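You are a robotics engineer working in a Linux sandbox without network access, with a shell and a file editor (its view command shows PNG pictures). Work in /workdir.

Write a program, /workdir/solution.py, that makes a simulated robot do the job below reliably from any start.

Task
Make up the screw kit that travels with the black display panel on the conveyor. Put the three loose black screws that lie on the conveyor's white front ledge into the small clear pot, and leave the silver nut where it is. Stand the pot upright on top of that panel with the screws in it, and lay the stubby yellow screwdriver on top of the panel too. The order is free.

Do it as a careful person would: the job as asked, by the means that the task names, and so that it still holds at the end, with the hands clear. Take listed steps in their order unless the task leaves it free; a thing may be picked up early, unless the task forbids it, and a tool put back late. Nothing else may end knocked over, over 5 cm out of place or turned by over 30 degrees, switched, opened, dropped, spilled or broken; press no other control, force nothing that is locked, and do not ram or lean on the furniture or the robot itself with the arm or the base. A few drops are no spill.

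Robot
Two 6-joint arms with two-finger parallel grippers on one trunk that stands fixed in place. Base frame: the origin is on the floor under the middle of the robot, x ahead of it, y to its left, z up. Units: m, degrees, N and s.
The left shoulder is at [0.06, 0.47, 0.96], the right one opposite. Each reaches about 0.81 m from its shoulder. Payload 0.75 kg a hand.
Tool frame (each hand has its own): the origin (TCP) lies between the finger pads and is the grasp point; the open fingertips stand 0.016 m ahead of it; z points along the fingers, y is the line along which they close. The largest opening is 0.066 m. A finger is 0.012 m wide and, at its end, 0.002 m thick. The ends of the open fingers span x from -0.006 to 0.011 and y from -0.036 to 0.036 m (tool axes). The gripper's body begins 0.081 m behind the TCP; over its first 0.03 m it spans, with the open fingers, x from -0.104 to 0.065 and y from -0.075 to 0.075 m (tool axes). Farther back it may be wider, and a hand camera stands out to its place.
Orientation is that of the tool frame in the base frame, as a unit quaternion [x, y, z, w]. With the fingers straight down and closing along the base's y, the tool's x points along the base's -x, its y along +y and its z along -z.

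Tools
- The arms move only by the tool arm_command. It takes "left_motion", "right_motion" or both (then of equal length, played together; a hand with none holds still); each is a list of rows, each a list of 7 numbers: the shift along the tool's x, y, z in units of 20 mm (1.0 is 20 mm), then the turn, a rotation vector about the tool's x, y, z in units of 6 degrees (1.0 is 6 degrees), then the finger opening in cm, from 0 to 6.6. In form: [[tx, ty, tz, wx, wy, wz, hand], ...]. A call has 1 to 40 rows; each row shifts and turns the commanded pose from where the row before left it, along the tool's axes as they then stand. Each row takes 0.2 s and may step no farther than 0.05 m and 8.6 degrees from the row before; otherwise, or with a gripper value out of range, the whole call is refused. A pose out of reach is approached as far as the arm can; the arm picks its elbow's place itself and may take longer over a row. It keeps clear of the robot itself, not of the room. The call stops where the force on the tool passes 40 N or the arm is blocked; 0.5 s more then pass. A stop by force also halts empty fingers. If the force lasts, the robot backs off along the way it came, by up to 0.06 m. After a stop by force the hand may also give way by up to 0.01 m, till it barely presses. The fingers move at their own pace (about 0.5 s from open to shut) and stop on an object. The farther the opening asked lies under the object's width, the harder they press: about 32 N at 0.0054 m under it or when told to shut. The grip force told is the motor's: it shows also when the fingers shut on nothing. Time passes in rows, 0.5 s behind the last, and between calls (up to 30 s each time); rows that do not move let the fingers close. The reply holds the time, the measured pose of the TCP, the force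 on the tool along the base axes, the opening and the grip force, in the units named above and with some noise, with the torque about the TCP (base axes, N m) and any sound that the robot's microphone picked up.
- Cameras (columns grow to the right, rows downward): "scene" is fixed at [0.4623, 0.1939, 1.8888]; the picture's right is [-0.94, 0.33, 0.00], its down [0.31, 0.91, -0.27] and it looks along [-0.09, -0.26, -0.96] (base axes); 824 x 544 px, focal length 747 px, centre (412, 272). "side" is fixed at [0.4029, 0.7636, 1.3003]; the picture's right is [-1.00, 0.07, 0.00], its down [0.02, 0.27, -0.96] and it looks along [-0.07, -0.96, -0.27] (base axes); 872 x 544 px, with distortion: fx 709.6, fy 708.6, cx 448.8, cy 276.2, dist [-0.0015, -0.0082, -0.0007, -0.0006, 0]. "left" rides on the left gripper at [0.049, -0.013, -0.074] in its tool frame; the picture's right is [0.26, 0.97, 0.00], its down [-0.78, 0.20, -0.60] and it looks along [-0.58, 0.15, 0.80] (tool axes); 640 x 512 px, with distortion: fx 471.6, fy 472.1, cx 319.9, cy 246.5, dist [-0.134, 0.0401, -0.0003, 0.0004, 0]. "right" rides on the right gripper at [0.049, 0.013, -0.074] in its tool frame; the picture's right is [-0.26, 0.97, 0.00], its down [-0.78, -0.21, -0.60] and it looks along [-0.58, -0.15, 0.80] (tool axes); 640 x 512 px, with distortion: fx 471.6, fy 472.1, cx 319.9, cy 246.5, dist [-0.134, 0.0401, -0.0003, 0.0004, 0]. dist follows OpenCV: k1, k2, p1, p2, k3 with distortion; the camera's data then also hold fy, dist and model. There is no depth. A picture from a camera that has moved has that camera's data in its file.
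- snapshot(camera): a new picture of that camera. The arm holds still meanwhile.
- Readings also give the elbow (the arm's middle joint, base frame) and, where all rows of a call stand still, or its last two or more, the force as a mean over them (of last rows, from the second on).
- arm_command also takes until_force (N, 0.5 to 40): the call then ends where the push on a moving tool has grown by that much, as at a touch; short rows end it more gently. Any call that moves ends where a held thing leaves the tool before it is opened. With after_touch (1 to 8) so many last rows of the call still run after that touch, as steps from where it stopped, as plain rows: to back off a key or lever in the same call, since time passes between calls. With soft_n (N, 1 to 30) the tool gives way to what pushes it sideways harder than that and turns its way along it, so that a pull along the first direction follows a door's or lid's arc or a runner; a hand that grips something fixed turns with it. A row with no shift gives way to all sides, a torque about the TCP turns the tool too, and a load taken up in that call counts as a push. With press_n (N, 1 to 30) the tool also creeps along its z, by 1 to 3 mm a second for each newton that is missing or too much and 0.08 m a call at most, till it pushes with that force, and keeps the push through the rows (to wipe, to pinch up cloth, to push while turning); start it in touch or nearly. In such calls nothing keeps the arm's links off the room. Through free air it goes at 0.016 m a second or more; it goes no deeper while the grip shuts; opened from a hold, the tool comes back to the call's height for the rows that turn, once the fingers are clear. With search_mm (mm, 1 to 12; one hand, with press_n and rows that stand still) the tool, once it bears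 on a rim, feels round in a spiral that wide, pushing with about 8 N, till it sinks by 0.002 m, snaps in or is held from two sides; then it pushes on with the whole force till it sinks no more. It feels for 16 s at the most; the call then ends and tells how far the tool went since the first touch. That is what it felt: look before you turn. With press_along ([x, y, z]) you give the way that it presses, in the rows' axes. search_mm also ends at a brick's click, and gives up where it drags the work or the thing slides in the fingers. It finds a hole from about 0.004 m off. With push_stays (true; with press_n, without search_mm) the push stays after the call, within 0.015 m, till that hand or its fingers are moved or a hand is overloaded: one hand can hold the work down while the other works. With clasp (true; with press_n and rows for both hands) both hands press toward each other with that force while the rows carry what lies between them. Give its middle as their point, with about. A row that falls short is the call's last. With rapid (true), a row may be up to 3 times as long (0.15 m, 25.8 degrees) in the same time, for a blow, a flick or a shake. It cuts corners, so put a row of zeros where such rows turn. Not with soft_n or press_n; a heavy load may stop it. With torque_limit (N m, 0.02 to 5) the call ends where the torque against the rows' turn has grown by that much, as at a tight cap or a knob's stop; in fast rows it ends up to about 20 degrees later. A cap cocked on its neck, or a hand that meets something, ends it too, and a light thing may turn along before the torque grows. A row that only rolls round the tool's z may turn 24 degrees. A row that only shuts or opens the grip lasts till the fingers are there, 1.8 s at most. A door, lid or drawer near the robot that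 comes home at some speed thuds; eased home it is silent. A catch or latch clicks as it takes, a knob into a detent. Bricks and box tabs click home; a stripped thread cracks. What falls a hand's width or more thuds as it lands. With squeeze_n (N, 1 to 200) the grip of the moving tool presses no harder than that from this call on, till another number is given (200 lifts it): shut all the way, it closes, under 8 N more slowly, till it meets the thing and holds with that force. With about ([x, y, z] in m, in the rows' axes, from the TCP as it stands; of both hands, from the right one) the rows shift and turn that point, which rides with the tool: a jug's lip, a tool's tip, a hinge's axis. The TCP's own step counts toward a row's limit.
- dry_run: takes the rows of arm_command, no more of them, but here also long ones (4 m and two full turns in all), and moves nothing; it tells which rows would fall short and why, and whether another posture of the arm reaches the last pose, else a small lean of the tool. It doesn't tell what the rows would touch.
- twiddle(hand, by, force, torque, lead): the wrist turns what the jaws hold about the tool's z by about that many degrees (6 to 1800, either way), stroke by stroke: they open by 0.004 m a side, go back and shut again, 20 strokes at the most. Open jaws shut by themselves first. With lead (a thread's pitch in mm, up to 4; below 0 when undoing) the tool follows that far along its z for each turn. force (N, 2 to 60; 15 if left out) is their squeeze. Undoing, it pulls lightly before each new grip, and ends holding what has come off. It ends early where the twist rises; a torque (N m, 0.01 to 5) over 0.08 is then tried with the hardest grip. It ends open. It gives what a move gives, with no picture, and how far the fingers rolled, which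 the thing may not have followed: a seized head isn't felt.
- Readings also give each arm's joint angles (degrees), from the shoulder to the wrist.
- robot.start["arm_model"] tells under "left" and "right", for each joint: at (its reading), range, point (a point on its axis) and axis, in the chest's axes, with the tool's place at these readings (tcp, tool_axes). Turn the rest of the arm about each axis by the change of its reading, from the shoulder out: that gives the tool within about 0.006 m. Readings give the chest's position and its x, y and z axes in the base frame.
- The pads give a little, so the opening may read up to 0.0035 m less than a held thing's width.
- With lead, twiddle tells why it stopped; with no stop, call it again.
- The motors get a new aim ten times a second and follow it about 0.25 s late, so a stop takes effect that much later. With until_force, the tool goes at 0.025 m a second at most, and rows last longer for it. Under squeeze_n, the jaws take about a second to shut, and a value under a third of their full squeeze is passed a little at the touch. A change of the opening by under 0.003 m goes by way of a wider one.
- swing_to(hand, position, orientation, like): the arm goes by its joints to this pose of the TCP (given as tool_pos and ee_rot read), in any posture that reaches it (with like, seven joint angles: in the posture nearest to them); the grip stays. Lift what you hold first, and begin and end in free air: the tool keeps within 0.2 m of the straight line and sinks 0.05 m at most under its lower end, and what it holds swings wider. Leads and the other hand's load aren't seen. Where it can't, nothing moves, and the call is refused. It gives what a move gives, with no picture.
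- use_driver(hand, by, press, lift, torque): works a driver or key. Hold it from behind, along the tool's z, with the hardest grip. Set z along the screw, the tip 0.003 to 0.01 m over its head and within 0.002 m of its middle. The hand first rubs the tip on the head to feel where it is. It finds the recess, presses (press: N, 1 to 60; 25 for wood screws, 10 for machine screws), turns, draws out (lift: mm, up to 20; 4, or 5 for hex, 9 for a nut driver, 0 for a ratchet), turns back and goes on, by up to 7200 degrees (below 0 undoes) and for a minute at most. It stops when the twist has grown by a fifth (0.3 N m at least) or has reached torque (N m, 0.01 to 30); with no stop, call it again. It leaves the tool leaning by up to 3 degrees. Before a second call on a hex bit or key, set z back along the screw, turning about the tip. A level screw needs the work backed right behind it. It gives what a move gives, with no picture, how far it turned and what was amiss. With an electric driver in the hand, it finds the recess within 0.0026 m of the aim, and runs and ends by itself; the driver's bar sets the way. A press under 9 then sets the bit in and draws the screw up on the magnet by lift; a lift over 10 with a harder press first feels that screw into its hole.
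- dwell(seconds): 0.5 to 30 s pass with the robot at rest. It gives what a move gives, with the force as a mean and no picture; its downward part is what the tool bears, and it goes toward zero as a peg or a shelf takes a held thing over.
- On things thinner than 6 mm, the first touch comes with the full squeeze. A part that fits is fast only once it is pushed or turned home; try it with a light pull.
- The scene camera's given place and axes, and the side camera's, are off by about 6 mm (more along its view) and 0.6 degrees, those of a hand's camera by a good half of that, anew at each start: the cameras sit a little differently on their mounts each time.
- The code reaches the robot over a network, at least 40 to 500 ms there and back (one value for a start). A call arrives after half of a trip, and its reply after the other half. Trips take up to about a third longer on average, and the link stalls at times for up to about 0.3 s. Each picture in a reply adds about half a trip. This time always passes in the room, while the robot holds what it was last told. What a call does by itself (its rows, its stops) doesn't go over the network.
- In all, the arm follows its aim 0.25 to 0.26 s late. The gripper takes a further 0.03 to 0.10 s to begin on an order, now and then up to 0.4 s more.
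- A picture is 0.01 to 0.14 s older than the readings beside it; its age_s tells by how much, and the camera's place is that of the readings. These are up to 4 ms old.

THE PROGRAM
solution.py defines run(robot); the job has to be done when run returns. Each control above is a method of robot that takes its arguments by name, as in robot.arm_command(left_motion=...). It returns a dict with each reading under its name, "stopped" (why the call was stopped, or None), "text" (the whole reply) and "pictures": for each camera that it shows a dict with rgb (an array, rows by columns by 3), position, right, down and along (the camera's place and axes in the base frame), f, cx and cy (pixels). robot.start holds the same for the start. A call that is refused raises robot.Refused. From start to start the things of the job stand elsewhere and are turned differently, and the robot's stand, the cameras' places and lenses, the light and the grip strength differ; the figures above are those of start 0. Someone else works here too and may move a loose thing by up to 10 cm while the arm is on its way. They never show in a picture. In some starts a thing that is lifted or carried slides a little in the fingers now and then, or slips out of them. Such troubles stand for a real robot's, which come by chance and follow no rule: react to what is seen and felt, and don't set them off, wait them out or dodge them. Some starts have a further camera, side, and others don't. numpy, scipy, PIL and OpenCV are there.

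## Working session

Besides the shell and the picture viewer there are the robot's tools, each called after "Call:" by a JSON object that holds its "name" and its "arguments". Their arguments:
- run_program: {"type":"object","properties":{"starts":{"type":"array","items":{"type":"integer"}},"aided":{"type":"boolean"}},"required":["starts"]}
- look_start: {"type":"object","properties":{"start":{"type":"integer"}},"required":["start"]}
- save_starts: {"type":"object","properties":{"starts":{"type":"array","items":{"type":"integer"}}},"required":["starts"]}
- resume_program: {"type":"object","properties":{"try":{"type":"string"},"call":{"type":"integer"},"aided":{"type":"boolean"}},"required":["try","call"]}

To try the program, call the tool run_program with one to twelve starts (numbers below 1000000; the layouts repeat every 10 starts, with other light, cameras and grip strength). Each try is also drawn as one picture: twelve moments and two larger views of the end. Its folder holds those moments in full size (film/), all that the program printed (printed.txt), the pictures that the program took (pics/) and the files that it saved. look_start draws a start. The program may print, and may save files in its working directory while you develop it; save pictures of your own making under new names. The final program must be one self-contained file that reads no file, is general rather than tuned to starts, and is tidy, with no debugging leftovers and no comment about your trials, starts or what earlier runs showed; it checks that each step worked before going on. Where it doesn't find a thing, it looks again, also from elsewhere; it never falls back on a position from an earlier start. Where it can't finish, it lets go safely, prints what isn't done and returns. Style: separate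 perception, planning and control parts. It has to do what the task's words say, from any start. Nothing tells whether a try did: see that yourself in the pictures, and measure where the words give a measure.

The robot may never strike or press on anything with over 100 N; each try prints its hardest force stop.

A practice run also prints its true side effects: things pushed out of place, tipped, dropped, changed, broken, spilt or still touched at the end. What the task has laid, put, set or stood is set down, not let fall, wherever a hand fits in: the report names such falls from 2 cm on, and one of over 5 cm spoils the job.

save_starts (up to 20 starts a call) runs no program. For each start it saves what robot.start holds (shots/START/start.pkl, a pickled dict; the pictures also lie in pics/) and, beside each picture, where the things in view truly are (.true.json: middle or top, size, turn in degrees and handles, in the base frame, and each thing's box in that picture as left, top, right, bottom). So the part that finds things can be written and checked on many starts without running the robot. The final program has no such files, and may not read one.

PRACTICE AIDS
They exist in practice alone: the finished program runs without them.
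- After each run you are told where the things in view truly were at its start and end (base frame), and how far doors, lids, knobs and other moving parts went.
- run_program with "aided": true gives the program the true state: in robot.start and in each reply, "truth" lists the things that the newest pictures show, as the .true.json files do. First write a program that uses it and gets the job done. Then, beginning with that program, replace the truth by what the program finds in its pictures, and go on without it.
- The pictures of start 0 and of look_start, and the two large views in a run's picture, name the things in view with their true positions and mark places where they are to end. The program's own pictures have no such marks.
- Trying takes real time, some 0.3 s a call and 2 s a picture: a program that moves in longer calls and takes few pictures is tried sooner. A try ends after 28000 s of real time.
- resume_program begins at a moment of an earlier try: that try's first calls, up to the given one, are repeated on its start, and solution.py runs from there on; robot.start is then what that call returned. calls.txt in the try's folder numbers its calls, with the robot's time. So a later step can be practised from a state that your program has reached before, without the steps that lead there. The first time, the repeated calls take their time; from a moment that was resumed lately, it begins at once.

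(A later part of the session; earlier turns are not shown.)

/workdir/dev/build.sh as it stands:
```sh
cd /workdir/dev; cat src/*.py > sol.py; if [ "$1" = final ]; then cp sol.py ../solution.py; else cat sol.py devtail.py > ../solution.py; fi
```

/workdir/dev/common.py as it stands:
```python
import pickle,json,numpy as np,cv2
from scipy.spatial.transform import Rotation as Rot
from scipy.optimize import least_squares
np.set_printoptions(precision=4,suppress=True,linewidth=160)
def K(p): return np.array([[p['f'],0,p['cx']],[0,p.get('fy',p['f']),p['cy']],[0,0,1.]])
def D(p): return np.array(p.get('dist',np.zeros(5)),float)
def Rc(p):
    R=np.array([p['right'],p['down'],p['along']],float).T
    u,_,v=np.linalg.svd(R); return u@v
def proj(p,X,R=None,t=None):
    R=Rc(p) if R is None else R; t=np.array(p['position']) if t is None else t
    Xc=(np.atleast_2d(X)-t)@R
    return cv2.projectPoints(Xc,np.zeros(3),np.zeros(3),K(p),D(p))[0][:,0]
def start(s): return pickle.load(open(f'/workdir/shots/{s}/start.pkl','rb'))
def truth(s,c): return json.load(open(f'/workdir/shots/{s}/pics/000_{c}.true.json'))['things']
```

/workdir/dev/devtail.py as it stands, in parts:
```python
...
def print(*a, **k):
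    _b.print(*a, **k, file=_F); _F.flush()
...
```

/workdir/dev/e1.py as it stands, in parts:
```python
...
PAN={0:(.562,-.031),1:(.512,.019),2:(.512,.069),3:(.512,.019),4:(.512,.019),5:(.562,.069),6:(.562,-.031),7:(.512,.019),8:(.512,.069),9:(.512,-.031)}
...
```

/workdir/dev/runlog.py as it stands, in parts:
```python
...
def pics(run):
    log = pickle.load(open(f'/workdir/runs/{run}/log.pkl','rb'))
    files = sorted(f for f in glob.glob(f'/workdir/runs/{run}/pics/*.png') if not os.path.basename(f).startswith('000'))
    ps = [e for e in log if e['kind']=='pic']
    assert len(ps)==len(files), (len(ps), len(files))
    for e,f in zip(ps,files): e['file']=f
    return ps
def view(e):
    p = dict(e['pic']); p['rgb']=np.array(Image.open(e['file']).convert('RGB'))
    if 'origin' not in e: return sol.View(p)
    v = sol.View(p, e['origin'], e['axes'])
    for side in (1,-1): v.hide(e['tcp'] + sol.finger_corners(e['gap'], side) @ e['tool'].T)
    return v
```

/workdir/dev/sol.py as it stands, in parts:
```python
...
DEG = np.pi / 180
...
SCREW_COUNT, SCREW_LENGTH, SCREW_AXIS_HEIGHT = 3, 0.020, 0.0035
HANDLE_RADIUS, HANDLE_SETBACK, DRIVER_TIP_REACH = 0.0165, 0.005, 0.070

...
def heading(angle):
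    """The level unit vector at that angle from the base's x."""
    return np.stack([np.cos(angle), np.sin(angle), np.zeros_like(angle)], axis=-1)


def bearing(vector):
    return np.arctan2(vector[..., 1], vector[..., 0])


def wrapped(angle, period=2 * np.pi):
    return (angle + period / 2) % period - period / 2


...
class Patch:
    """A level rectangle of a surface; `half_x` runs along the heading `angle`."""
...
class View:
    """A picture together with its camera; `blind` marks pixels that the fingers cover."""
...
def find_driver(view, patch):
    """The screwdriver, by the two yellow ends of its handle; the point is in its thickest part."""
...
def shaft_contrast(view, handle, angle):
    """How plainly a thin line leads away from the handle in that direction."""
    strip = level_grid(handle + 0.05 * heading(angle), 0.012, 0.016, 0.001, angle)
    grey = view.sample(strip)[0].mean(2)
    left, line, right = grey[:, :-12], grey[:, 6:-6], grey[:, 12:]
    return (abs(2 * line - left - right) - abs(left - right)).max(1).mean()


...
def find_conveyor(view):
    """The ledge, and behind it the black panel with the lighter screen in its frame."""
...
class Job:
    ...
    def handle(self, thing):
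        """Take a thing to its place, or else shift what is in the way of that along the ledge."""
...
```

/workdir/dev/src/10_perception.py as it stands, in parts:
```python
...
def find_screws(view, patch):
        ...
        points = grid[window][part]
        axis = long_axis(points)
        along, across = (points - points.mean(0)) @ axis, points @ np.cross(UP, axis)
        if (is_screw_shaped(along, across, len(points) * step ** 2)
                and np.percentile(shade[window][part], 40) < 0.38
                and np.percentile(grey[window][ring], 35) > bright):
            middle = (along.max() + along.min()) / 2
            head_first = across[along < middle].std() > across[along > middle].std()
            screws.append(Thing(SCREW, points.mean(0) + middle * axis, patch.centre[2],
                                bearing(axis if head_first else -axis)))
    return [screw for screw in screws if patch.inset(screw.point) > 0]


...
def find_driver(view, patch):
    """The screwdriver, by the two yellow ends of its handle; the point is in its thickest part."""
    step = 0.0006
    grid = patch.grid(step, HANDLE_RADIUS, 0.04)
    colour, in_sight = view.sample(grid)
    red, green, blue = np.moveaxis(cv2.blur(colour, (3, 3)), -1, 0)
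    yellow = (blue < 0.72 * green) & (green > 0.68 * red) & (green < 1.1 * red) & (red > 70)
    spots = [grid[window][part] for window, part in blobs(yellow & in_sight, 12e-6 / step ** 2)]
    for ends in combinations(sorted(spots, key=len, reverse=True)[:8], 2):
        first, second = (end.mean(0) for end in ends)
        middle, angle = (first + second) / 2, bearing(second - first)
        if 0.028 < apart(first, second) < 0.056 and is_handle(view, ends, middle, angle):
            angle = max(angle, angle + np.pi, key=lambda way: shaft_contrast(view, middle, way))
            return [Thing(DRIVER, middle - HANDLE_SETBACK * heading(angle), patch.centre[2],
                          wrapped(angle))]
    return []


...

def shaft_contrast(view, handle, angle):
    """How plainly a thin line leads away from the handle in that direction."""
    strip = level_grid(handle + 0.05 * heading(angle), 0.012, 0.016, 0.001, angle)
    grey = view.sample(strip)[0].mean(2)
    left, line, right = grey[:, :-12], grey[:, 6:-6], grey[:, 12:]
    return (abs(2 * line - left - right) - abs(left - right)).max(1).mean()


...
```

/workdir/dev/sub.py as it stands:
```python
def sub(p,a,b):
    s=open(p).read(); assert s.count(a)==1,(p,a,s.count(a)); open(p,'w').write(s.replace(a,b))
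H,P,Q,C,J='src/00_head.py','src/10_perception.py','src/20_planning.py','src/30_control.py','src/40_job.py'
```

```bash
cd /workdir/dev; cat > e9.py <<'E'
from common import *
import sol,glob,os,sys,runlog,inspect,pickle
from multiprocessing import Pool
from sol import *
from e1 import PAN
REC=[]; ih=sol.is_handle
def spy(view,ends,middle,angle):
    r=ih(view,ends,middle,angle)
    if r:
        W=[np.ptp(e@heading(angle+np.pi/2))*1e3 for e in ends]; A=[len(e)*.36 for e in ends]
        REC.append([A[0]/A[1],W[0]-W[1],shaft_contrast(view,middle,angle),shaft_contrast(view,middle,angle+np.pi),angle/DEG])
    return r
sol.is_handle=spy
def one(a):
    if isinstance(a,int):
        v=View(start(a)['pictures']['scene']); x,y=PAN[a%10]; REC.clear(); sol.find_driver(v,Patch(np.array([x-.197,0.15,0.9]),0.065,0.2))
        return [(str(a),'start',r) for r in REC]
    o=[]; x,y=PAN[int(a.split('start')[1])%10]
    for k,p in enumerate(runlog.pics(a)):
        if p['cam']!='scene' and 'origin' not in p: continue
        v=runlog.view(p)
        for nm,patch in (('ledge',Patch(np.array([x-.197,0.15,0.9]),0.065,0.2)),('screen',Patch(np.array([x,y+.098,1.021]),.091,.116))):
            if p['cam']!='scene' and (nm=='screen')!=(p['tcp'][2]>1.03 and p['tcp'][0]>x-.11): continue
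            REC.clear(); sol.find_driver(v,patch); o+=[(f'{a}:{k}',('scene' if p['cam']=='scene' else 'hand')+nm,r) for r in REC]
    return o
if __name__=='__main__':
    R=sum(Pool(2).map(one,[int(os.path.basename(d)) for d in glob.glob('/workdir/shots/*')]+[os.path.basename(r) for r in glob.glob('/workdir/runs/01[013]_*')],1),[])
    np.set_printoptions(precision=1)
    for g in sorted({r[1] for r in R}):
        X=np.array([r[2][:4] for r in R if r[1]==g]); print(g,len(X)); print(np.percentile(X,[0,1,5,50,95,99,100],axis=0).T)
    for r in R:
        if r[2][2]<r[2][3]*1.3+3: print(r[:2],np.array(r[2]))
E
time OMP_NUM_THREADS=1 python3 e9.py
```

```text
handledge 93
[[  1.    1.    1.    1.5   2.    2.2   2.5]
 [ -8.2  -8.   -7.8  -6.    8.    8.4   9.8]
 [ -9.7  -4.   -0.2  26.9 190.6 205.3 210.7]
 [ -2.2   0.2  15.4 157.3 213.7 233.2 233.6]]
handscreen 35
[[  1.    1.    1.1   1.5   2.4   4.8   6.1]
 [ -7.2  -7.2  -7.1  -5.4   8.6  10.3  10.9]
 [  2.7   2.9   3.3   7.6  22.1  72.   96.9]
 [  4.3   4.4   5.8 146.8 222.1 238.1 238.6]]
sceneledge 43
[[  1.    1.    1.    1.4   2.7   2.9   2.9]
 [ -6.2  -6.1  -5.9  -1.8   7.1   7.4   7.5]
 [  0.    0.2   0.8  66.6 272.9 316.5 345.3]
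 [  3.2   3.4   4.6 133.9 197.9 215.5 222.7]]
scenescreen 190
[[  1.    1.    1.    1.2   2.6   3.1   3.1]
 [ -6.2  -6.   -5.6  -2.3   6.9   7.9   8. ]
 [  3.4   4.6   4.9  25.8 224.9 346.  347.6]
 [  5.2   5.5   7.3 153.6 270.9 285.4 288.8]]
start 116
[[  1.    1.    1.    1.3   2.2   3.1   3.1]
 [ -7.7  -7.   -6.5   6.    7.7   8.8  19. ]
 [ -2.3  -0.9   1.   81.2 255.9 283.5 301.4]
 [ -1.2   1.9   4.2  73.9 217.5 251.3 276. ]]
('251', 'start') [   2.2   -3.3   32.2  126.4 -168.4]
('245', 'start') [  1.1  -6.3   1.7 124.9  32.5]
('212', 'start') [  1.7  -4.2  66.1 170.2  35.7]
('227', 'start') [   1.1   -6.3   12.1  169.8 -135.2]
('277', 'start') [   1.5   -7.     7.5   78.1 -144.4]
('298', 'start') [   1.5   -4.5   16.6  105.5 -154.7]
('261', 'start') [   1.5   -5.1    2.4  140.6 -172.6]
('255', 'start') [  1.9  -3.6   3.5 132.9  34. ]
('225', 'start') [  1.9  -3.4  -1.  125.6  32.1]
('231', 'start') [   1.1   -5.9   23.8  187.1 -171.1]
('264', 'start') [  1.4   7.   20.4  44.2 146.6]
('202', 'start') [  3.1  -0.7  43.4 116.4  33.1]
('271', 'start') [   1.5   -4.7    4.5  153.5 -167.8]
('207', 'start') [   1.3   -5.5    9.8  173.9 -136.3]
('286', 'start') [  1.   -5.9   0.7 254.7 -44.6]
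('272', 'start') [  1.5  -5.3   4.  224.3  36.1]
('217', 'start') [   1.1   -6.8   12.8  183.2 -136.9]
('2', 'start') [  1.2  -5.6   9.  189.4  36.1]
('282', 'start') [  1.2  -6.5   2.8 136.9  37. ]
('11', 'start') [   1.4   -5.8    8.1  142.9 -172.6]
('19', 'start') [  1.4  -3.2  34.1 188.1  55.6]
('252', 'start') [  1.3  -5.2  20.9 185.4  33.6]
('262', 'start') [  1.2  -6.1   7.4 190.9  36.3]
('201', 'start') [   2.2   -3.2    8.3  146.7 -169.9]
('221', 'start') [   1.7   -2.3   38.3  157.9 -171.5]
('249', 'start') [  1.2  -5.2   4.8 202.7  53.2]
('223', 'start') [  1.2  -6.3  26.  148.6  28.5]
('291', 'start') [   1.8   -3.6    8.1  146.4 -169.1]
('235', 'start') [  1.   -5.5   1.  137.9  31.6]
('299', 'start') [  3.   -1.4   3.3 176.6  66. ]
('275', 'start') [  1.2  -6.7   2.  157.6  32.8]
('200', 'start') [  1.3  -5.5  86.9 142.7  31.2]
('293', 'start') [  1.1  -5.6  28.2 167.7  24.7]
('288', 'start') [   1.8   -3.7   12.7  127.5 -155.5]
('229', 'start') [  1.7  -4.4   2.5 203.5  50. ]
('267', 'start') [   1.1   -6.4  123.3  222.4 -134.8]
('238', 'start') [   1.6   -4.    32.9  166.2 -153. ]
('257', 'start') [ 1.4  6.1  4.3  4.4 47.6]
('242', 'start') [  1.4  -5.8   4.4 232.3  34.6]
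('294', 'start') [  1.4  -7.7   8.2 105.6 -42.9]
('236', 'start') [  1.3  -4.7  -0.4 149.4 -43.6]
('281', 'start') [   2.1   -2.4    7.3  113.5 -170.6]
('7', 'start') [   1.1   -5.9   16.   187.3 -135.4]
('279', 'start') [  1.2  -5.6   2.9 186.8  52.5]
('297', 'start') [ 2.   7.3 24.6 70.7 47.6]
('287', 'start') [   1.4   -5.    30.7  136.6 -136.8]
('295', 'start') [  1.6  -4.6   1.  203.5  31.1]
('222', 'start') [  2.7  -2.9  34.9 198.   31.8]
('18', 'start') [   1.1   -6.5   25.9  276.  -152. ]
('216', 'start') [  1.9  -4.2  -2.3 129.8 -44.8]
('232', 'start') [  2.5  -3.4  62.6 209.6  32.1]
('12', 'start') [  1.6  -4.3  -0.1 218.9  35.4]
('250', 'start') [ 1.1 -6.3 66.3 89.6 31.5]
('258', 'start') [   1.6   -4.5   25.8  154.2 -154.5]
('266', 'start') [  1.   -6.3   3.4 179.9 -43.4]
('260', 'start') [  1.   -5.8  25.9 217.1  32.3]
('1', 'start') [   2.    -3.4   58.1  119.4 -169.1]
('241', 'start') [   1.1   -6.9   11.4  177.1 -171.4]
('011_start45:0', 'sceneledge') [  1.2  -5.2   2.  169.1  32.3]
('011_start45:3', 'handledge') [  1.5  -7.4  23.9 191.5  17.2]
('011_start45:4', 'sceneledge') [  1.1  -6.2  14.  198.3  29.1]
('011_start45:5', 'handledge') [  1.4  -7.4   4.6 213.9  20.8]
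('011_start45:7', 'handledge') [  1.1  -8.    3.2 203.9  19.5]
('011_start45:8', 'handledge') [  1.   -8.2   8.6 212.4  19.7]
('011_start45:9', 'sceneledge') [  2.9  -1.7   2.7 192.8 114.4]
('011_start45:11', 'sceneledge') [  2.8  -1.8   2.7 191.3 114.2]
('011_start45:15', 'scenescreen') [  2.4  -2.5  26.7 157.5 110.6]
('011_start45:27', 'scenescreen') [  2.3  -2.3  26.3 158.3 110.6]
('011_start45:36', 'scenescreen') [  2.4  -2.3  26.4 158.6 110.8]
('011_start45:45', 'scenescreen') [  2.3  -2.3  25.7 159.3 110.8]
('011_start45:49', 'scenescreen') [  2.4  -2.7  25.1 144.4 110.8]
('011_start45:51', 'scenescreen') [  2.4  -2.6  24.3 144.8 110.8]
('011_start45:53', 'scenescreen') [  2.4  -2.3  25.4 144.5 111. ]
('011_start45:55', 'scenescreen') [  2.4  -2.7  25.5 145.4 110.8]
('011_start45:57', 'scenescreen') [  2.4  -2.7  25.2 142.7 110.9]
('011_start45:59', 'scenescreen') [  2.4  -3.1  25.5 143.2 110.8]
('011_start45:61', 'scenescreen') [  2.4  -2.5  25.6 142.4 110.8]
('011_start45:63', 'scenescreen') [  2.4  -2.3  24.7 144.1 110.8]
('011_start45:65', 'scenescreen') [  2.4  -2.5  25.7 143.3 110.7]
('011_start45:67', 'scenescreen') [  2.4  -2.5  24.9 143.9 110.8]
('011_start45:69', 'scenescreen') [  2.4  -2.7  25.9 143.4 110.8]
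('011_start45:71', 'scenescreen') [  2.4  -3.1  25.5 144.8 110.8]
('011_start45:73', 'scenescreen') [  2.4  -2.7  24.4 144.9 110.9]
('011_start45:75', 'scenescreen') [  2.4  -2.7  26.3 146.  110.9]
('011_start45:77', 'scenescreen') [  2.4  -2.7  26.1 143.8 110.8]
('011_start45:79', 'scenescreen') [  2.4  -2.5  24.3 144.6 110.9]
('010_start36:0', 'sceneledge') [  1.5  -4.7   3.6 158.8 -45.1]
('010_start36:4', 'handledge') [  1.7  -5.6  34.7 160.3 -40.8]
('010_start36:5', 'handledge') [  1.7  -5.6  33.3 181.6 -41.9]
('010_start36:6', 'handscreen') [  2.1  -4.7   4.2 159.1 -32.3]
('010_start36:7', 'scenescreen') [  2.1  -2.1   6.6 227.3 -32.3]
('010_start36:19', 'scenescreen') [  2.1  -2.5   6.8 229.5 -32.2]
('010_start36:28', 'scenescreen') [  2.   -2.3   5.8 225.  -32.4]
('010_start36:37', 'scenescreen') [  2.   -2.5   7.6 230.7 -32.2]
('010_start36:42', 'scenescreen') [  2.1  -1.8   6.3 226.4 -32.1]
('013_start102:0', 'sceneledge') [  1.2  -5.1   2.1 160.6  34.3]
('013_start102:3', 'handledge') [  1.   -7.6  38.  196.5  28.8]
('013_start102:6', 'handscreen') [  1.2  -6.   11.2 191.6   0.7]
('013_start102:7', 'scenescreen') [ 1.1 -5.8 73.6 79.1  5.1]
('013_start102:18', 'scenescreen') [ 1.1 -5.3 74.1 76.8  5.2]
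('013_start102:29', 'scenescreen') [ 1.1 -5.3 73.6 78.   5.1]
('013_start102:41', 'scenescreen') [ 1.1 -5.3 73.4 77.3  5.2]
('013_start102:47', 'scenescreen') [ 1.1 -5.2 73.8 78.6  5.1]
('013_start100:4', 'handledge') [  2.2  -5.   46.  154.5  34. ]
('013_start100:5', 'handledge') [  1.6  -5.5  35.1 174.6  32.6]
('013_start100:6', 'handscreen') [  2.   -4.6  15.5  84.6 -12.1]
('013_start100:7', 'scenescreen') [  1.   -5.4  11.5 146.3 -12.2]
('013_start100:19', 'scenescreen') [  1.   -5.5   9.8 141.7 -12.2]
('013_start100:30', 'scenescreen') [  1.   -5.2  11.9 139.  -12.3]
('013_start100:40', 'scenescreen') [  1.   -5.4  10.  143.4 -12.2]
('013_start100:45', 'scenescreen') [  1.   -5.1  12.1 140.3 -12.2]
('013_start100:50', 'scenescreen') [  1.   -5.6   9.9 141.5 -12.2]
('011_start40:4', 'handledge') [  2.2  -4.8  40.5 180.2  33.5]
('011_start40:5', 'handledge') [  1.9  -4.6  47.  233.2  32.7]
('011_start40:6', 'handledge') [  1.8  -5.3  42.3 192.8  32.9]
('011_start40:7', 'handscreen') [  2.1  -4.4   3.4 114.1 -13.3]
('010_start41:0', 'sceneledge') [   1.7   -4.    17.3  151.3 -169.9]
('010_start41:4', 'sceneledge') [   1.7   -4.    25.   138.6 -167.4]
('010_start41:5', 'handledge') [   1.2   -7.1   14.1  183.6 -164. ]
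('010_start41:6', 'handledge') [   1.2   -7.2   26.2  126.3 -163.9]
('010_start41:7', 'handledge') [   1.2   -7.2   26.9  124.5 -163.4]
('010_start41:8', 'handscreen') [   1.    -7.1    3.4  120.8 -176.1]
('010_start41:9', 'scenescreen') [   1.2   -4.3    5.9  243.8 -177.1]
('010_start41:19', 'scenescreen') [   1.2   -4.9    6.5  242.9 -177.1]
('010_start41:28', 'scenescreen') [   1.2   -4.7    6.   241.  -177.3]
('010_start41:38', 'scenescreen') [   1.2   -4.7    8.2  243.8 -177.2]
('010_start41:42', 'scenescreen') [   1.2   -4.7    6.2  236.7 -177.4]
('010_start32:0', 'sceneledge') [  2.6  -1.4 123.6 119.7  35. ]
('010_start32:5', 'handledge') [  1.   -7.6  26.4 176.4  27.9]
('010_start32:6', 'handscreen') [  1.3  -6.5  14.5 199.4  -1.8]
('010_start32:7', 'scenescreen') [  2.6  -0.    4.7 235.3   5.7]
('010_start32:20', 'scenescreen') [  2.6  -0.1   6.1 236.1   5.5]
('010_start32:28', 'scenescreen') [  2.6  -0.1   5.7 236.    5.6]
('010_start32:36', 'scenescreen') [  2.6  -0.7   5.  235.7   5.6]
('010_start32:40', 'scenescreen') [  2.6  -0.1   4.8 238.9   5.6]
('010_start30:0', 'sceneledge') [  1.2  -5.7 136.9 222.7  28.6]
('010_start30:4', 'handledge') [  2.5  -4.   37.4 172.   32.8]
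('010_start30:5', 'handledge') [  2.   -4.8  42.8 195.5  32.3]
('010_start30:6', 'handledge') [  1.9  -4.6  43.1 186.9  32.4]
('010_start30:7', 'handscreen') [  2.4  -3.9   5.2 115.6 -12.2]
('010_start30:8', 'scenescreen') [  3.1  -1.2   7.5 234.2 -15.3]
('010_start30:18', 'scenescreen') [  3.1  -0.8   6.4 235.1 -15.2]
('010_start30:24', 'scenescreen') [  3.1  -1.    6.9 232.1 -15.2]
('010_start30:34', 'scenescreen') [  3.1  -1.3   6.2 233.  -15.2]
('010_start30:42', 'scenescreen') [  3.1  -0.8   7.6 232.6 -15.1]
('010_start30:47', 'scenescreen') [  3.1  -1.    7.  236.5 -15.3]
('011_start44:3', 'handledge') [  1.5  -5.5  58.8 156.6 -31.6]
('011_start44:4', 'handledge') [  1.3  -6.4  64.1 202.2 -32.1]
('011_start44:5', 'handscreen') [  1.6  -5.4   7.4 179.8 -15.3]
('011_start44:6', 'scenescreen') [  1.4  -4.8  12.8 189.3  -8.8]
('011_start44:16', 'scenescreen') [  1.4  -4.6  11.8 194.1  -8.7]
('011_start44:25', 'scenescreen') [  1.4  -5.8  15.2 188.7  -8.9]
('011_start44:33', 'scenescreen') [  1.4  -5.2  12.8 189.9  -8.8]
('011_start44:38', 'scenescreen') [  1.4  -5.5  13.5 193.2  -8.7]
('011_start44:42', 'scenescreen') [  1.4  -4.8  13.1 192.3  -8.7]
('013_start105:0', 'sceneledge') [  1.2  -5.    2.5 181.4  30.7]
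('013_start105:3', 'handledge') [  1.5  -6.9   1.8 169.2  22.6]
('013_start105:5', 'handledge') [  1.1  -8.    3.  117.9  22.1]
('013_start105:6', 'handscreen') [  1.4  -6.1   6.2 238.6   6.4]
('013_start105:7', 'scenescreen') [  1.6  -2.7  26.  151.9  12.2]
('013_start105:19', 'scenescreen') [  1.6  -3.1  27.1 151.1  12.2]
('013_start105:30', 'scenescreen') [  1.6  -2.9  28.  149.4  12.3]
('013_start105:40', 'scenescreen') [  1.6  -2.9  25.4 150.   12.2]
('013_start105:44', 'scenescreen') [  1.6  -3.1  19.6 135.9  11.9]
('013_start110:0', 'sceneledge') [  1.4   6.2   5.6 205.4  46.3]
('013_start110:0', 'scenescreen') [  1.3   5.7   5.2 146.7  46.9]
('013_start110:4', 'handledge') [  1.9  -5.3  43.  152.6  33. ]
('013_start110:5', 'handledge') [  1.7  -5.3  36.  177.4  32.5]
('013_start110:6', 'handledge') [  1.5  -5.4  39.2 176.   32.5]
('013_start110:7', 'handscreen') [  2.   -4.2   9.7  85.8 -14.5]
('013_start110:8', 'scenescreen') [  1.    6.9   8.1 179.4 -28.5]
('013_start110:22', 'scenescreen') [  1.    6.2   8.  180.9 -28.4]
('013_start110:35', 'scenescreen') [  1.    6.6   6.6 179.7 -28.3]
('013_start110:52', 'scenescreen') [  1.    6.2   3.4 181.5 -28.5]
('013_start110:56', 'scenescreen') [  1.    6.9   6.1 180.2 -28.4]
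('013_start110:62', 'scenescreen') [  1.    5.7   6.8 179.7 -28.3]
('013_start110:68', 'scenescreen') [  1.    5.6   5.4 178.2 -28.3]
('013_start110:73', 'scenescreen') [  1.1   7.    4.7 179.7 -28.9]
('013_start110:79', 'scenescreen') [  1.    5.6   8.3 179.6 -28.3]
('013_start110:85', 'scenescreen') [  1.1   6.7   8.  180.7 -28.4]
('013_start110:91', 'scenescreen') [  1.1   6.2   4.7 177.5 -28.3]
('013_start110:97', 'scenescreen') [  1.1   7.    6.1 181.1 -28.9]
('013_start110:103', 'scenescreen') [  1.    6.9   6.2 178.8 -28.4]
('013_start116:0', 'sceneledge') [  1.6  -5.    0.6 173.6 -43.6]
('013_start116:4', 'handledge') [  1.9  -5.1  35.1 157.3 -41.1]
('013_start116:6', 'sceneledge') [  1.4  -5.4  27.6 192.1 -40. ]
('013_start116:7', 'handledge') [  1.6  -6.   13.9 167.9 -37.7]
('013_start116:8', 'handledge') [  1.6  -6.   18.4 153.7 -38.6]
('013_start116:9', 'handledge') [  1.6  -6.   14.9 149.3 -39.1]
('013_start116:10', 'handscreen') [  2.   -5.3   5.7 106.4 -13.1]
('013_start116:11', 'scenescreen') [  2.3  -1.9   7.4 270.9 -13.5]
('013_start116:21', 'scenescreen') [  2.4  -2.6   8.6 272.2 -13.5]
('013_start116:30', 'scenescreen') [  2.3  -1.9   6.5 271.1 -13.3]
('013_start116:40', 'scenescreen') [  2.3  -2.    7.6 271.2 -13.5]
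('013_start116:45', 'scenescreen') [  2.3  -2.    7.4 270.8 -13.5]
('013_start116:49', 'scenescreen') [  2.3  -2.3   5.9 266.9 -13.6]
('011_start49:0', 'sceneledge') [  1.   -5.5   6.3 164.   55.5]
('011_start49:4', 'handledge') [  1.6  -5.6   3.3 222.3  53.1]
('011_start49:5', 'handledge') [  1.6  -5.5   4.5 194.   53.1]
('011_start49:6', 'handledge') [  1.5  -5.5   3.2 205.4  53.2]
('011_start49:7', 'handscreen') [  1.5  -6.    4.  236.9 -23.4]
('010_start34:3', 'handledge') [  1.5  -6.1  65.2 143.1 -36.1]
('010_start34:4', 'handledge') [  1.9  -5.8  -9.7 138.9 -34.7]
('010_start34:6', 'handledge') [  1.   -6.8  80.3 183.6 -31.7]
('010_start34:7', 'handledge') [  1.2  -7.   67.7 156.6 -32.7]
('010_start34:8', 'handscreen') [  1.4  -5.9   9.2 190.2 -19.6]
('013_start103:7', 'handscreen') [  1.2  -6.4  19.5 194.4  -8.2]
('011_start57:3', 'handledge') [   1.4   -7.2   12.9  195.  -131. ]
('011_start57:6', 'handledge') [   1.3   -6.6    8.9  200.8 -121.1]
('011_start57:7', 'handledge') [   1.4   -6.6    9.   201.4 -120.1]
('011_start57:8', 'handscreen') [   1.2   -7.1    6.6  146.8 -176.2]
('011_start57:40', 'handscreen') [2.4 8.4 6.  7.3 0.1]
('011_start50:0', 'sceneledge') [  1.5  -4.2  88.6 182.4  30.4]
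('011_start50:4', 'handledge') [  2.1  -4.1  41.7 199.1  32.3]
('011_start50:5', 'handledge') [  1.6  -5.3  51.  233.6  32. ]
('011_start50:6', 'handledge') [  1.6  -5.4  35.5 198.5  32.4]
('011_start50:7', 'handscreen') [  2.   -4.5  13.2  86.1 -10.1]
('011_start50:8', 'scenescreen') [  2.2  -1.9  28.2 227.1  -8.9]
('011_start50:19', 'scenescreen') [  2.2  -1.8  27.7 228.3  -8.8]
('011_start50:30', 'scenescreen') [  2.2  -1.8  27.2 229.6  -8.8]
('011_start50:39', 'scenescreen') [  2.2  -1.8  27.2 230.3  -8.8]
('011_start50:44', 'scenescreen') [  2.2  -2.   26.9 228.4  -8.8]
('011_start42:0', 'sceneledge') [  2.7  -2.5  66.6 103.2  33.2]
('011_start42:5', 'handscreen') [  1.   -7.2  21.1 172.1  -1.2]
('011_start42:6', 'scenescreen') [  2.7   0.7   6.1 269.2   4. ]
('011_start42:18', 'scenescreen') [  2.7   0.1   6.  270.9   3.9]
('011_start42:28', 'scenescreen') [  2.7   0.3   6.7 268.3   3.8]
('011_start42:37', 'scenescreen') [  2.7   0.6   7.9 270.9   3.9]
('011_start42:40', 'handscreen') [  1.4  10.9   2.7  17.8 178.9]
('011_start42:41', 'scenescreen') [  2.2  -1.8  13.3 231.7  -9.6]
('010_start38:0', 'sceneledge') [   1.6   -5.4   12.5  146.8 -153.2]
('010_start38:3', 'handledge') [   1.6   -6.7    3.2  134.8 -152.9]
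('010_start38:4', 'handledge') [   1.    -8.     5.8   38.7 -152.7]
('010_start38:5', 'handledge') [   1.4   -7.5    5.1  122.7 -151.1]
('010_start38:7', 'scenescreen') [  1.1  -5.4   4.8 182.7 179.3]
('010_start38:17', 'scenescreen') [  1.1  -6.    4.8 180.3 179.3]
('010_start38:28', 'scenescreen') [  1.1  -6.    4.1 180.8 179.3]
('010_start38:37', 'scenescreen') [  1.1  -6.    4.7 182.2 179.4]
('010_start38:42', 'scenescreen') [  1.1  -5.4   4.7 182.  179.4]
('011_start48:0', 'sceneledge') [   1.4   -5.3    8.2  133.9 -156.5]
('011_start48:3', 'handledge') [   1.5   -6.7    9.7  175.2 -152.3]
('011_start48:4', 'handledge') [   1.3   -7.8    6.4  142.4 -151.5]
('011_start48:5', 'handledge') [   1.4   -7.7    6.   157.3 -151.3]
('011_start48:6', 'handscreen') [  1.2  -6.    5.1  57.6 175.3]
('011_start48:7', 'scenescreen') [  1.7  -3.8   7.9 213.7 175.3]
('011_start48:20', 'scenescreen') [  1.7  -3.8   7.4 211.5 175.4]
('011_start48:31', 'scenescreen') [  1.7  -3.8   7.1 214.9 175.1]
('011_start48:41', 'scenescreen') [  1.7  -4.5   8.5 215.7 175.3]
('011_start48:47', 'scenescreen') [  1.7  -3.9   7.9 212.  175.5]
('010_start35:0', 'sceneledge') [  1.5  -5.2   0.  194.2  31.9]
('010_start35:3', 'handledge') [  1.2  -7.7   6.8 217.2  20.7]
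('010_start35:4', 'handledge') [  1.1  -7.5   3.  131.1  22. ]
('010_start35:5', 'handscreen') [  1.4  -6.7   9.3 215.5   7.6]
('010_start35:6', 'scenescreen') [  1.9  -4.   62.  155.2  16.3]
('010_start35:15', 'scenescreen') [  1.9  -4.   62.5 153.1  16.4]
('010_start35:24', 'scenescreen') [  1.9  -4.2  63.  155.   16.3]
('010_start35:41', 'scenescreen') [  1.9  -4.2  63.8 157.1  16.2]
('010_start35:45', 'scenescreen') [  1.9  -3.9  62.5 161.5  16.2]
('013_start106:4', 'handledge') [  2.1  -4.7  36.  150.  -41.5]
('013_start106:5', 'handledge') [  1.7  -6.   35.4 172.1 -41.6]
('013_start106:6', 'handledge') [  1.7  -5.5  31.1 164.  -41.6]
('013_start106:7', 'handscreen') [  2.   -4.8  11.2 152.8 -17.1]
('013_start104:3', 'handledge') [  1.3  -6.2   6.7 212.5 -36.5]
('013_start104:4', 'handledge') [  1.4  -6.1  -3.5 185.  -37.9]
('013_start104:5', 'handscreen') [  1.6  -5.3   9.1 215.7 -10. ]
('013_start104:6', 'scenescreen') [  1.   -5.1  68.2 155.7  -5.8]
('013_start104:17', 'scenescreen') [  1.   -5.2  67.4 154.8  -5.8]
('013_start104:25', 'scenescreen') [  1.   -5.8  66.2 154.   -5.8]
('013_start104:34', 'scenescreen') [  1.   -6.2  66.9 153.2  -5.7]
('013_start104:38', 'scenescreen') [  1.   -5.7  67.6 155.   -5.8]
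('013_start109:0', 'sceneledge') [  1.8  -3.9   5.2 146.9  57.7]
('013_start109:4', 'handledge') [  1.5  -5.5   1.5 201.2  52.9]
('013_start109:5', 'handledge') [  1.5  -5.6  -0.4 200.1  52.8]
('013_start109:6', 'handledge') [  1.4  -5.6   0.2 185.3  52.9]
('013_start109:7', 'handscreen') [  1.5  -5.8  21.4 200.7  -8.2]
('013_start109:8', 'scenescreen') [ 1.1 -5.3 51.9 79.2 -2.9]
('013_start109:21', 'scenescreen') [ 1.1 -5.3 50.6 77.9 -2.9]
('013_start109:31', 'scenescreen') [ 1.1 -4.8 49.7 79.1 -2.9]
('013_start109:40', 'scenescreen') [ 1.1 -4.7 48.5 77.8 -3. ]
('013_start109:45', 'scenescreen') [ 1.1 -5.9 49.8 75.6 -2.9]
('013_start108:3', 'handledge') [   1.8   -6.2    3.3  138.6 -152.2]
('013_start108:4', 'handledge') [   1.6   -7.     4.3  133.3 -151.7]
('013_start108:5', 'handledge') [   1.6   -7.2    3.6  113.1 -151.8]
('013_start108:6', 'handledge') [   1.6   -7.2    3.6  114.9 -151.8]
('013_start108:7', 'handscreen') [   1.5   -5.7   10.6  156.9 -167.3]
('011_start51:0', 'sceneledge') [   1.5   -5.    12.8  160.5 -172.1]
('011_start51:3', 'handledge') [   1.7   -6.3    3.1  175.7 -163.4]
('011_start51:4', 'handledge') [   1.3   -7.1   22.2  113.3 -164.7]
('011_start51:5', 'handledge') [   1.4   -6.8   21.5  117.6 -164.5]
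('011_start51:6', 'handscreen') [  1.2  -6.6   4.2  54.1 178.2]
('011_start51:7', 'scenescreen') [  1.2  -5.3   7.4 202.1 174.5]
('011_start51:24', 'scenescreen') [  1.2  -5.3   6.8 201.6 174.6]
('011_start51:37', 'scenescreen') [  1.2  -5.3   7.4 203.6 174.6]
('011_start51:42', 'scenescreen') [  1.2  -5.3   7.  201.9 174.6]
('011_start51:53', 'scenescreen') [  1.2  -5.2   7.9 201.5 174.6]
('011_start51:57', 'scenescreen') [  1.2  -5.3   6.9 198.5 174.7]
('013_start107:0', 'sceneledge') [   1.    -5.9   17.3  183.9 -135.5]
('013_start107:3', 'handledge') [   1.7   -5.7   28.4  145.6 -129.6]
('013_start107:4', 'handledge') [   1.5   -6.8    5.5  124.5 -131.5]
('013_start107:5', 'handledge') [   1.5   -6.8    3.6  107.7 -131.4]
('013_start107:6', 'handscreen') [  1.2  -6.6   4.2 133.6 168.2]
('013_start107:7', 'scenescreen') [  1.   -4.9   8.1 282.1 164.5]
('013_start107:21', 'scenescreen') [  1.   -5.6  10.5 286.7 164.1]
('013_start107:29', 'scenescreen') [  1.   -5.4   9.4 285.3 164.4]
('013_start107:43', 'scenescreen') [  1.   -5.4   9.7 284.2 164.3]
('013_start107:46', 'handscreen') [  1.5   9.    3.3   4.3 -20.3]
('013_start107:47', 'scenescreen') [  1.   -5.7  10.5 288.8 164.4]
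('011_start43:3', 'handledge') [  1.2  -7.4  31.9 213.6  23.9]
('011_start43:5', 'handledge') [  1.   -7.9  48.  164.2  22.9]
('011_start43:6', 'handscreen') [  1.3  -6.1   7.6 173.7   5. ]
('010_start47:3', 'handledge') [   1.5   -6.4   16.5  182.6 -131.3]
('010_start47:4', 'handledge') [   1.4   -7.2   16.6   93.4 -131.7]
('010_start47:5', 'handscreen') [  1.1  -6.7   7.8 163.9 176.4]
('011_start55:0', 'sceneledge') [  1.3  -5.9   0.4 132.5  31.8]
('011_start55:3', 'handledge') [  1.2  -7.2  -1.7 137.2  22.7]
('011_start55:4', 'handledge') [  1.2  -7.1  -0.1 126.5  21.4]
('011_start55:5', 'handledge') [  1.2  -7.6  -0.4 117.5  22.1]
('011_start55:6', 'handscreen') [  1.6  -5.4   7.6 103.5  -6.3]
('011_start55:7', 'scenescreen') [ 1.4 -4.1 48.7 89.2  1.4]
('011_start55:17', 'scenescreen') [ 1.4 -4.7 48.4 88.9  1.4]
('011_start55:29', 'scenescreen') [ 1.4 -4.1 48.8 89.5  1.4]
('011_start55:40', 'scenescreen') [ 1.4 -4.2 49.9 89.4  1.5]
('011_start55:45', 'scenescreen') [ 1.4 -4.1 48.7 85.6  1.4]
('011_start46:0', 'sceneledge') [  1.4  -5.4   3.8 141.2 -46.2]
('011_start46:4', 'handledge') [  2.   -5.1  42.9 145.6 -40.6]
('011_start46:5', 'handledge') [  1.8  -5.6  39.9 160.8 -41.7]
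('011_start46:6', 'handscreen') [  2.2  -4.6   7.1 188.1 -16.1]
('011_start46:7', 'scenescreen') [  1.6  -3.8  32.  215.  -18.7]
('011_start46:19', 'scenescreen') [  1.6  -3.8  33.  212.7 -18.8]
('011_start46:25', 'scenescreen') [  1.6  -3.4  33.  215.4 -18.9]
('011_start46:35', 'scenescreen') [  1.6  -3.4  33.  213.6 -18.8]
('011_start46:46', 'scenescreen') [  1.6  -3.8  32.1 214.6 -18.8]
('011_start46:62', 'scenescreen') [  1.6  -3.8  34.8 217.1 -18.9]
real	1m13.401s
user	1m54.308s
sys	0m23.867s
```

```bash
cd /workdir/dev; python3 - <<'E'
from sub import *
sub(P,'''            angle = max(angle, angle + np.pi, key=lambda way: shaft_contrast(view, middle, way))
''','''            if tip_signs(view, ends[0], middle, angle + np.pi) > tip_signs(view, ends[1], middle,
                                                                           angle):
                angle += np.pi
''')
sub(P,'''def shaft_contrast(view, handle, angle):
    """How plainly a thin line leads away from the handle in that direction."""
''','''def tip_signs(view, end, handle, angle):
    """What speaks for the tip lying that way: a thin line there, and a narrow end of the handle."""
''')
sub(P,'''    return (abs(2 * line - left - right) - abs(left - right)).max(1).mean()
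''','''    contrast = (abs(2 * line - left - right) - abs(left - right)).max(1).mean()
    return contrast / 60 - np.ptp(end @ heading(angle + np.pi / 2)) / 0.006
''')
sub(P,'''            if tip_signs(view, ends[0], middle, angle + np.pi) > tip_signs(view, ends[1], middle,
                                                                           angle):
                angle += np.pi
''','''            tip_end = max(ends, key=lambda end: tip_signs(view, middle, end))
            angle = bearing(tip_end.mean(0) - middle)
''')
sub(P,'''def tip_signs(view, end, handle, angle):
    """What speaks for the tip lying that way: a thin line there, and a narrow end of the handle."""
''','''def tip_signs(view, handle, end):
    """What speaks for the tip being at this end: it is narrow, and a thin line leads on from it."""
    angle = bearing(end.mean(0) - handle)
''')
sub(P,'''patch.centre[2],
                          wrapped(angle))]''','''patch.centre[2], angle)]''')
E
awk 'length>100{print FILENAME":"FNR": "$0}' src/*.py; sh build.sh; OMP_NUM_THREADS=1 python3 e2.py | tail -n +8
```

```text
4 ['miss screw', 'miss screwdriver'] [0.35 0.14 1.91]
5 ['miss screwdriver'] [ 0.04 -0.07  1.91]
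17 ['miss screwdriver'] [0.29 0.14 1.93]
18 ['miss screw'] [0.35 0.17 1.91]
211 ['angle -164'] [0.36 0.08 1.92]
```

```bash
cd /workdir/dev; python3 - <<'E'
from sub import *
sub(P,'''    return contrast / 60 - np.ptp(end @ heading(angle + np.pi / 2)) / 0.006
''','''    return contrast / 60 - abs(np.ptp(end @ heading(angle + np.pi / 2)) - COLLAR_WIDTH) / 0.006
''')
sub(P,"it is narrow, and a thin line leads on from it.","the collar's width, and a thin line beyond.")
sub(H,"HANDLE_RADIUS, HANDLE_SETBACK, DRIVER_TIP_REACH = 0.0165, 0.005, 0.070","HANDLE_RADIUS, HANDLE_SETBACK, COLLAR_WIDTH, DRIVER_TIP_REACH = 0.0165, 0.005, 0.022, 0.070")
E
sh build.sh; python3 - <<'E'
from common import *
import sol
from sol import *
ts=sol.tip_signs
def spy(v,h,e):
    r=ts(v,h,e); print(round(np.ptp(e@heading(bearing(e.mean(0)-h)+np.pi/2))*1e3,1),round(r,1),end=' | '); return r
sol.tip_signs=spy
for s in (211,257,264,297,0,1,2,3,299):
    v=View(start(s)['pictures']['scene']); d=find_driver(v,find_conveyor(v).ledge)[0]
    print(s,round(wrapped(d.angle-[t['yaw'] for t in truth(s,'scene') if 'stubby' in t['name']][0]*DEG)/DEG))
E
```

```text
27.4 1.9 | 12.0 -1.3 | 211 16
32.9 -1.7 | 26.8 -0.7 | 257 -1
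35.1 -1.5 | 28.1 -0.7 | 264 1
33.2 -0.7 | 26.0 -0.3 | 297 -1
33.2 -1.5 | 27.2 2.2 | 0 0
26.7 1.2 | 30.7 -0.5 | 1 -3
31.0 1.6 | 36.3 -2.2 | 2 4
33.3 -1.5 | 26.8 3.1 | 3 -1
38.8 0.1 | 40.4 -3.0 | 299 12
```

Call:
{"name": "run_program", "arguments": {"starts": [101,110,234,275,299,224,120,121,122,123,126,128]}}

```text
start 101: the program ran to its end; ended at 333 s after 212 calls; force stops 0; side effects: none; picture: runs/019_start101/film.png
truly, at the start (base frame, m): black screw middle [0.323, -0.128, 0.903], turned -90.0 degrees; small pot middle [0.321, -0.043, 0.915], turned -31.0 degrees; black screw middle [0.323, 0.008, 0.903], turned -90.0 degrees; black screw middle [0.303, 0.082, 0.903], turned -90.0 degrees; display panel middle [0.512, 0.019, 1.011], turned -90.0 degrees; stubby screwdriver middle [0.31, 0.206, 0.916], turned 14.0 degrees; front panel screw middle [0.442, -0.026, 1.022], turned to 1440.0 degrees (shut 0.0, open 1440.0); conveyor roller middle [0.391, -0.455, 0.881], turned to 0.0 degrees (shut 0.0, open 360.0); conveyor roller middle [0.391, -0.506, 0.881], turned to -0.0 degrees (shut 0.0, open 360.0); conveyor roller middle [0.391, -0.404, 0.881], turned to 0.0 degrees (shut 0.0, open 360.0); conveyor roller middle [0.391, 0.155, 0.881], turned to 0.0 degrees (shut 0.0, open 360.0); conveyor roller middle [0.391, 0.206, 0.881], turned to 0.0 degrees (shut 0.0, open 360.0); steel nut middle [0.313, 0.32, 0.903], turned -90.0 degrees; conveyor roller middle [0.391, -0.556, 0.881], turned to -0.0 degrees (shut 0.0, open 360.0); conveyor roller middle [0.391, 0.104, 0.881], turned to 0.0 degrees (shut 0.0, open 360.0); conveyor roller middle [0.391, 0.256, 0.881], turned to 0.0 degrees (shut 0.0, open 360.0)
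truly, at the end (base frame, m): black screw middle [0.487, 0.097, 1.027], turned 162.0 degrees; small pot middle [0.486, 0.099, 1.035], turned 1.0 degrees; black screw middle [0.484, 0.097, 1.032], turned -147.0 degrees; black screw middle [0.488, 0.104, 1.031], turned -113.0 degrees; display panel middle [0.512, 0.019, 1.011], turned -90.0 degrees; stubby screwdriver middle [0.492, 0.179, 1.036], turned -3.0 degrees; conveyor roller middle [0.391, 0.46, 0.881], turned to 0.0 degrees (shut 0.0, open 360.0); steel nut middle [0.313, 0.32, 0.903], turned -90.0 degrees; conveyor roller middle [0.391, 0.51, 0.881], turned to 0.0 degrees (shut 0.0, open 360.0); conveyor roller middle [0.391, -0.455, 0.881], turned to 0.0 degrees (shut 0.0, open 360.0); conveyor roller middle [0.391, -0.506, 0.881], turned to -0.0 degrees (shut 0.0, open 360.0); conveyor roller middle [0.391, 0.409, 0.881], turned to 0.0 degrees (shut 0.0, open 360.0); conveyor roller middle [0.391, -0.404, 0.881], turned to 0.0 degrees (shut 0.0, open 360.0); conveyor roller middle [0.391, -0.556, 0.881], turned to -0.0 degrees (shut 0.0, open 360.0); conveyor roller middle [0.391, 0.358, 0.881], turned to 0.0 degrees (shut 0.0, open 360.0); conveyor roller middle [0.391, -0.353, 0.881], turned to 0.0 degrees (shut 0.0, open 360.0)
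truly, parts that move: front panel screw turns from 0 (shut) to 1440 (open) degrees: 1440 at the start, 1440 to 1440 on the way, 1440 at the end; conveyor roller turns from 0 (shut) to 360 (open) degrees: 0 at the start, 0 to 0 on the way, 0 at the end; conveyor roller turns from 0 (shut) to 360 (open) degrees: -0 at the start, -0 to -0 on the way, -0 at the end; conveyor roller turns from 0 (shut) to 360 (open) degrees: 0 at the start, 0 to 0 on the way, 0 at the end; conveyor roller turns from 0 (shut) to 360 (open) degrees: 0 at the start, -0.1 to 0 on the way, -0.1 at the end; conveyor roller turns from 0 (shut) to 360 (open) degrees: 0 at the start, 0 to 0 on the way, 0 at the end; conveyor roller turns from 0 (shut) to 360 (open) degrees: -0 at the start, -0 to -0 on the way, -0 at the end; conveyor roller turns from 0 (shut) to 360 (open) degrees: 0 at the start, -0.1 to 0 on the way, -0.1 at the end
Done: the pot with the screws and the screwdriver are on the panel

start 110: the program ran to its end; ended at 326 s after 223 calls; force stops 0; side effects: none; picture: runs/019_start110/film.png
truly, at the start (base frame, m): black screw middle [0.373, -0.178, 0.903], turned -90.0 degrees; small pot middle [0.349, -0.094, 0.915], turned -158.0 degrees; black screw middle [0.373, -0.042, 0.903], turned -90.0 degrees; black screw middle [0.353, 0.032, 0.903], turned -90.0 degrees; display panel middle [0.562, -0.031, 1.011], turned -90.0 degrees; stubby screwdriver middle [0.357, 0.163, 0.916], turned -148.0 degrees; front panel screw middle [0.492, -0.076, 1.022], turned to 1440.0 degrees (shut 0.0, open 1440.0); conveyor roller middle [0.441, -0.2, 0.881], turned to 0.0 degrees (shut 0.0, open 360.0); conveyor roller middle [0.441, -0.149, 0.881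], turned to 0.0 degrees (shut 0.0, open 360.0); conveyor roller middle [0.441, -0.251, 0.881], turned to 0.0 degrees (shut 0.0, open 360.0); conveyor roller middle [0.441, -0.098, 0.881], turned to 0.0 degrees (shut 0.0, open 360.0); conveyor roller middle [0.441, 0.105, 0.881], turned to 0.0 degrees (shut 0.0, open 360.0); conveyor roller middle [0.441, 0.054, 0.881], turned to 0.0 degrees (shut 0.0, open 360.0); steel nut middle [0.363, 0.27, 0.903], turned -90.0 degrees; conveyor roller middle [0.441, 0.156, 0.881], turned to 0.0 degrees (shut 0.0, open 360.0); conveyor roller middle [0.441, 0.003, 0.881], turned to 0.0 degrees (shut 0.0, open 360.0)
truly, at the end (base frame, m): black screw middle [0.542, 0.049, 1.034], turned 35.0 degrees; small pot middle [0.545, 0.05, 1.035], turned -161.0 degrees; black screw middle [0.55, 0.052, 1.027], turned 39.0 degrees; black screw middle [0.547, 0.052, 1.032], turned -77.0 degrees; display panel middle [0.562, -0.031, 1.011], turned -90.0 degrees; stubby screwdriver middle [0.532, 0.143, 1.036], turned 169.0 degrees; conveyor roller middle [0.441, -0.454, 0.881], turned to 0.0 degrees (shut 0.0, open 360.0); conveyor roller middle [0.441, 0.46, 0.881], turned to 0.0 degrees (shut 0.0, open 360.0); conveyor roller middle [0.441, -0.505, 0.881], turned to 0.0 degrees (shut 0.0, open 360.0); conveyor roller middle [0.441, 0.511, 0.881], turned to 0.0 degrees (shut 0.0, open 360.0); conveyor roller middle [0.441, -0.403, 0.881], turned to 0.0 degrees (shut 0.0, open 360.0); conveyor roller middle [0.441, 0.41, 0.881], turned to 0.0 degrees (shut 0.0, open 360.0); conveyor roller middle [0.441, -0.556, 0.881], turned to -0.0 degrees (shut 0.0, open 360.0); conveyor roller middle [0.441, 0.562, 0.881], turned to 0.0 degrees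 (shut 0.0, open 360.0); steel nut middle [0.363, 0.27, 0.903], turned -90.0 degrees; conveyor roller middle [0.441, -0.352, 0.881], turned to 0.0 degrees (shut 0.0, open 360.0)
truly, parts that move: front panel screw turns from 0 (shut) to 1440 (open) degrees: 1440 at the start, 1440 to 1440 on the way, 1440 at the end; conveyor roller turns from 0 (shut) to 360 (open) degrees: 0 at the start, -0.2 to 0 on the way, -0.2 at the end; conveyor roller turns from 0 (shut) to 360 (open) degrees: 0 at the start, -0.3 to 0 on the way, -0.3 at the end; conveyor roller turns from 0 (shut) to 360 (open) degrees: 0 at the start, 0 to 0 on the way, 0 at the end; conveyor roller turns from 0 (shut) to 360 (open) degrees: 0 at the start, -0.3 to 0 on the way, -0.3 at the end; conveyor roller turns from 0 (shut) to 360 (open) degrees: 0 at the start, -0.3 to 0 on the way, -0.2 at the end; conveyor roller turns from 0 (shut) to 360 (open) degrees: 0 at the start, -0.3 to 0 on the way, -0.3 at the end; conveyor roller turns from 0 (shut) to 360 (open) degrees: 0 at the start, 0 to 0 on the way, 0 at the end
Done: the pot with the screws and the screwdriver are on the panel

start 234: the program ran to its end; ended at 343 s after 196 calls; force stops 0; side effects: none; picture: runs/019_start234/film.png
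truly, at the start (base frame, m): black screw middle [0.323, -0.128, 0.903], turned -90.0 degrees; small pot middle [0.329, -0.034, 0.915], turned -95.0 degrees; black screw middle [0.323, 0.008, 0.903], turned -90.0 degrees; black screw middle [0.303, 0.082, 0.903], turned -90.0 degrees; display panel middle [0.512, 0.019, 1.011], turned -90.0 degrees; stubby screwdriver middle [0.305, 0.159, 0.916], turned 145.0 degrees; front panel screw middle [0.442, -0.026, 1.022], turned to 1440.0 degrees (shut 0.0, open 1440.0); conveyor roller middle [0.391, 0.104, 0.881], turned to 0.0 degrees (shut 0.0, open 360.0); conveyor roller middle [0.391, 0.155, 0.881], turned to 0.0 degrees (shut 0.0, open 360.0); conveyor roller middle [0.391, 0.053, 0.881], turned to 0.0 degrees (shut 0.0, open 360.0); conveyor roller middle [0.391, -0.099, 0.881], turned to 0.0 degrees (shut 0.0, open 360.0); conveyor roller middle [0.391, -0.15, 0.881], turned to 0.0 degrees (shut 0.0, open 360.0); conveyor roller middle [0.391, 0.206, 0.881], turned to 0.0 degrees (shut 0.0, open 360.0); conveyor roller middle [0.391, -0.048, 0.881], turned to 0.0 degrees (shut 0.0, open 360.0); conveyor roller middle [0.391, 0.002, 0.881], turned to 0.0 degrees (shut 0.0, open 360.0); conveyor roller middle [0.391, -0.201, 0.881], turned to 0.0 degrees (shut 0.0, open 360.0)
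truly, at the end (base frame, m): black screw middle [0.494, 0.098, 1.034], turned -12.0 degrees; small pot middle [0.5, 0.102, 1.035], turned -112.0 degrees; black screw middle [0.503, 0.105, 1.027], turned 51.0 degrees; black screw middle [0.503, 0.097, 1.03], turned -43.0 degrees; display panel middle [0.512, 0.019, 1.011], turned -90.0 degrees; stubby screwdriver middle [0.512, 0.188, 1.036], turned 175.0 degrees; steel nut middle [0.313, 0.32, 0.903], turned -90.0 degrees; conveyor roller middle [0.391, 0.46, 0.881], turned to 0.0 degrees (shut 0.0, open 360.0); conveyor roller middle [0.391, -0.455, 0.881], turned to 0.0 degrees (shut 0.0, open 360.0); conveyor roller middle [0.391, 0.51, 0.881], turned to 0.0 degrees (shut 0.0, open 360.0); conveyor roller middle [0.391, -0.506, 0.881], turned to -0.0 degrees (shut 0.0, open 360.0); conveyor roller middle [0.391, -0.404, 0.881], turned to 0.0 degrees (shut 0.0, open 360.0); conveyor roller middle [0.391, 0.409, 0.881], turned to 0.0 degrees (shut 0.0, open 360.0); conveyor roller middle [0.391, 0.561, 0.881], turned to 0.0 degrees (shut 0.0, open 360.0); conveyor roller middle [0.391, -0.556, 0.881], turned to -0.0 degrees (shut 0.0, open 360.0); conveyor roller middle [0.391, -0.353, 0.881], turned to 0.0 degrees (shut 0.0, open 360.0)
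truly, parts that move: front panel screw turns from 0 (shut) to 1440 (open) degrees: 1440 at the start, 1440 to 1440 on the way, 1440 at the end; conveyor roller turns from 0 (shut) to 360 (open) degrees: 0 at the start, 0 to 0 on the way, 0 at the end; conveyor roller turns from 0 (shut) to 360 (open) degrees: 0 at the start, 0 to 0 on the way, 0 at the end; conveyor roller turns from 0 (shut) to 360 (open) degrees: 0 at the start, 0 to 0 on the way, 0 at the end; conveyor roller turns from 0 (shut) to 360 (open) degrees: 0 at the start, 0 to 0 on the way, -0 at the end; conveyor roller turns from 0 (shut) to 360 (open) degrees: 0 at the start, 0 to 0 on the way, -0 at the end; conveyor roller turns from 0 (shut) to 360 (open) degrees: 0 at the start, 0 to 0 on the way, 0 at the end; conveyor roller turns from 0 (shut) to 360 (open) degrees: 0 at the start, 0 to 0 on the way, 0 at the end
Done: the pot with the screws and the screwdriver are on the panel

start 275: the program ran to its end; ended at 325 s after 193 calls; force stops 0; side effects: none; picture: runs/019_start275/film.png
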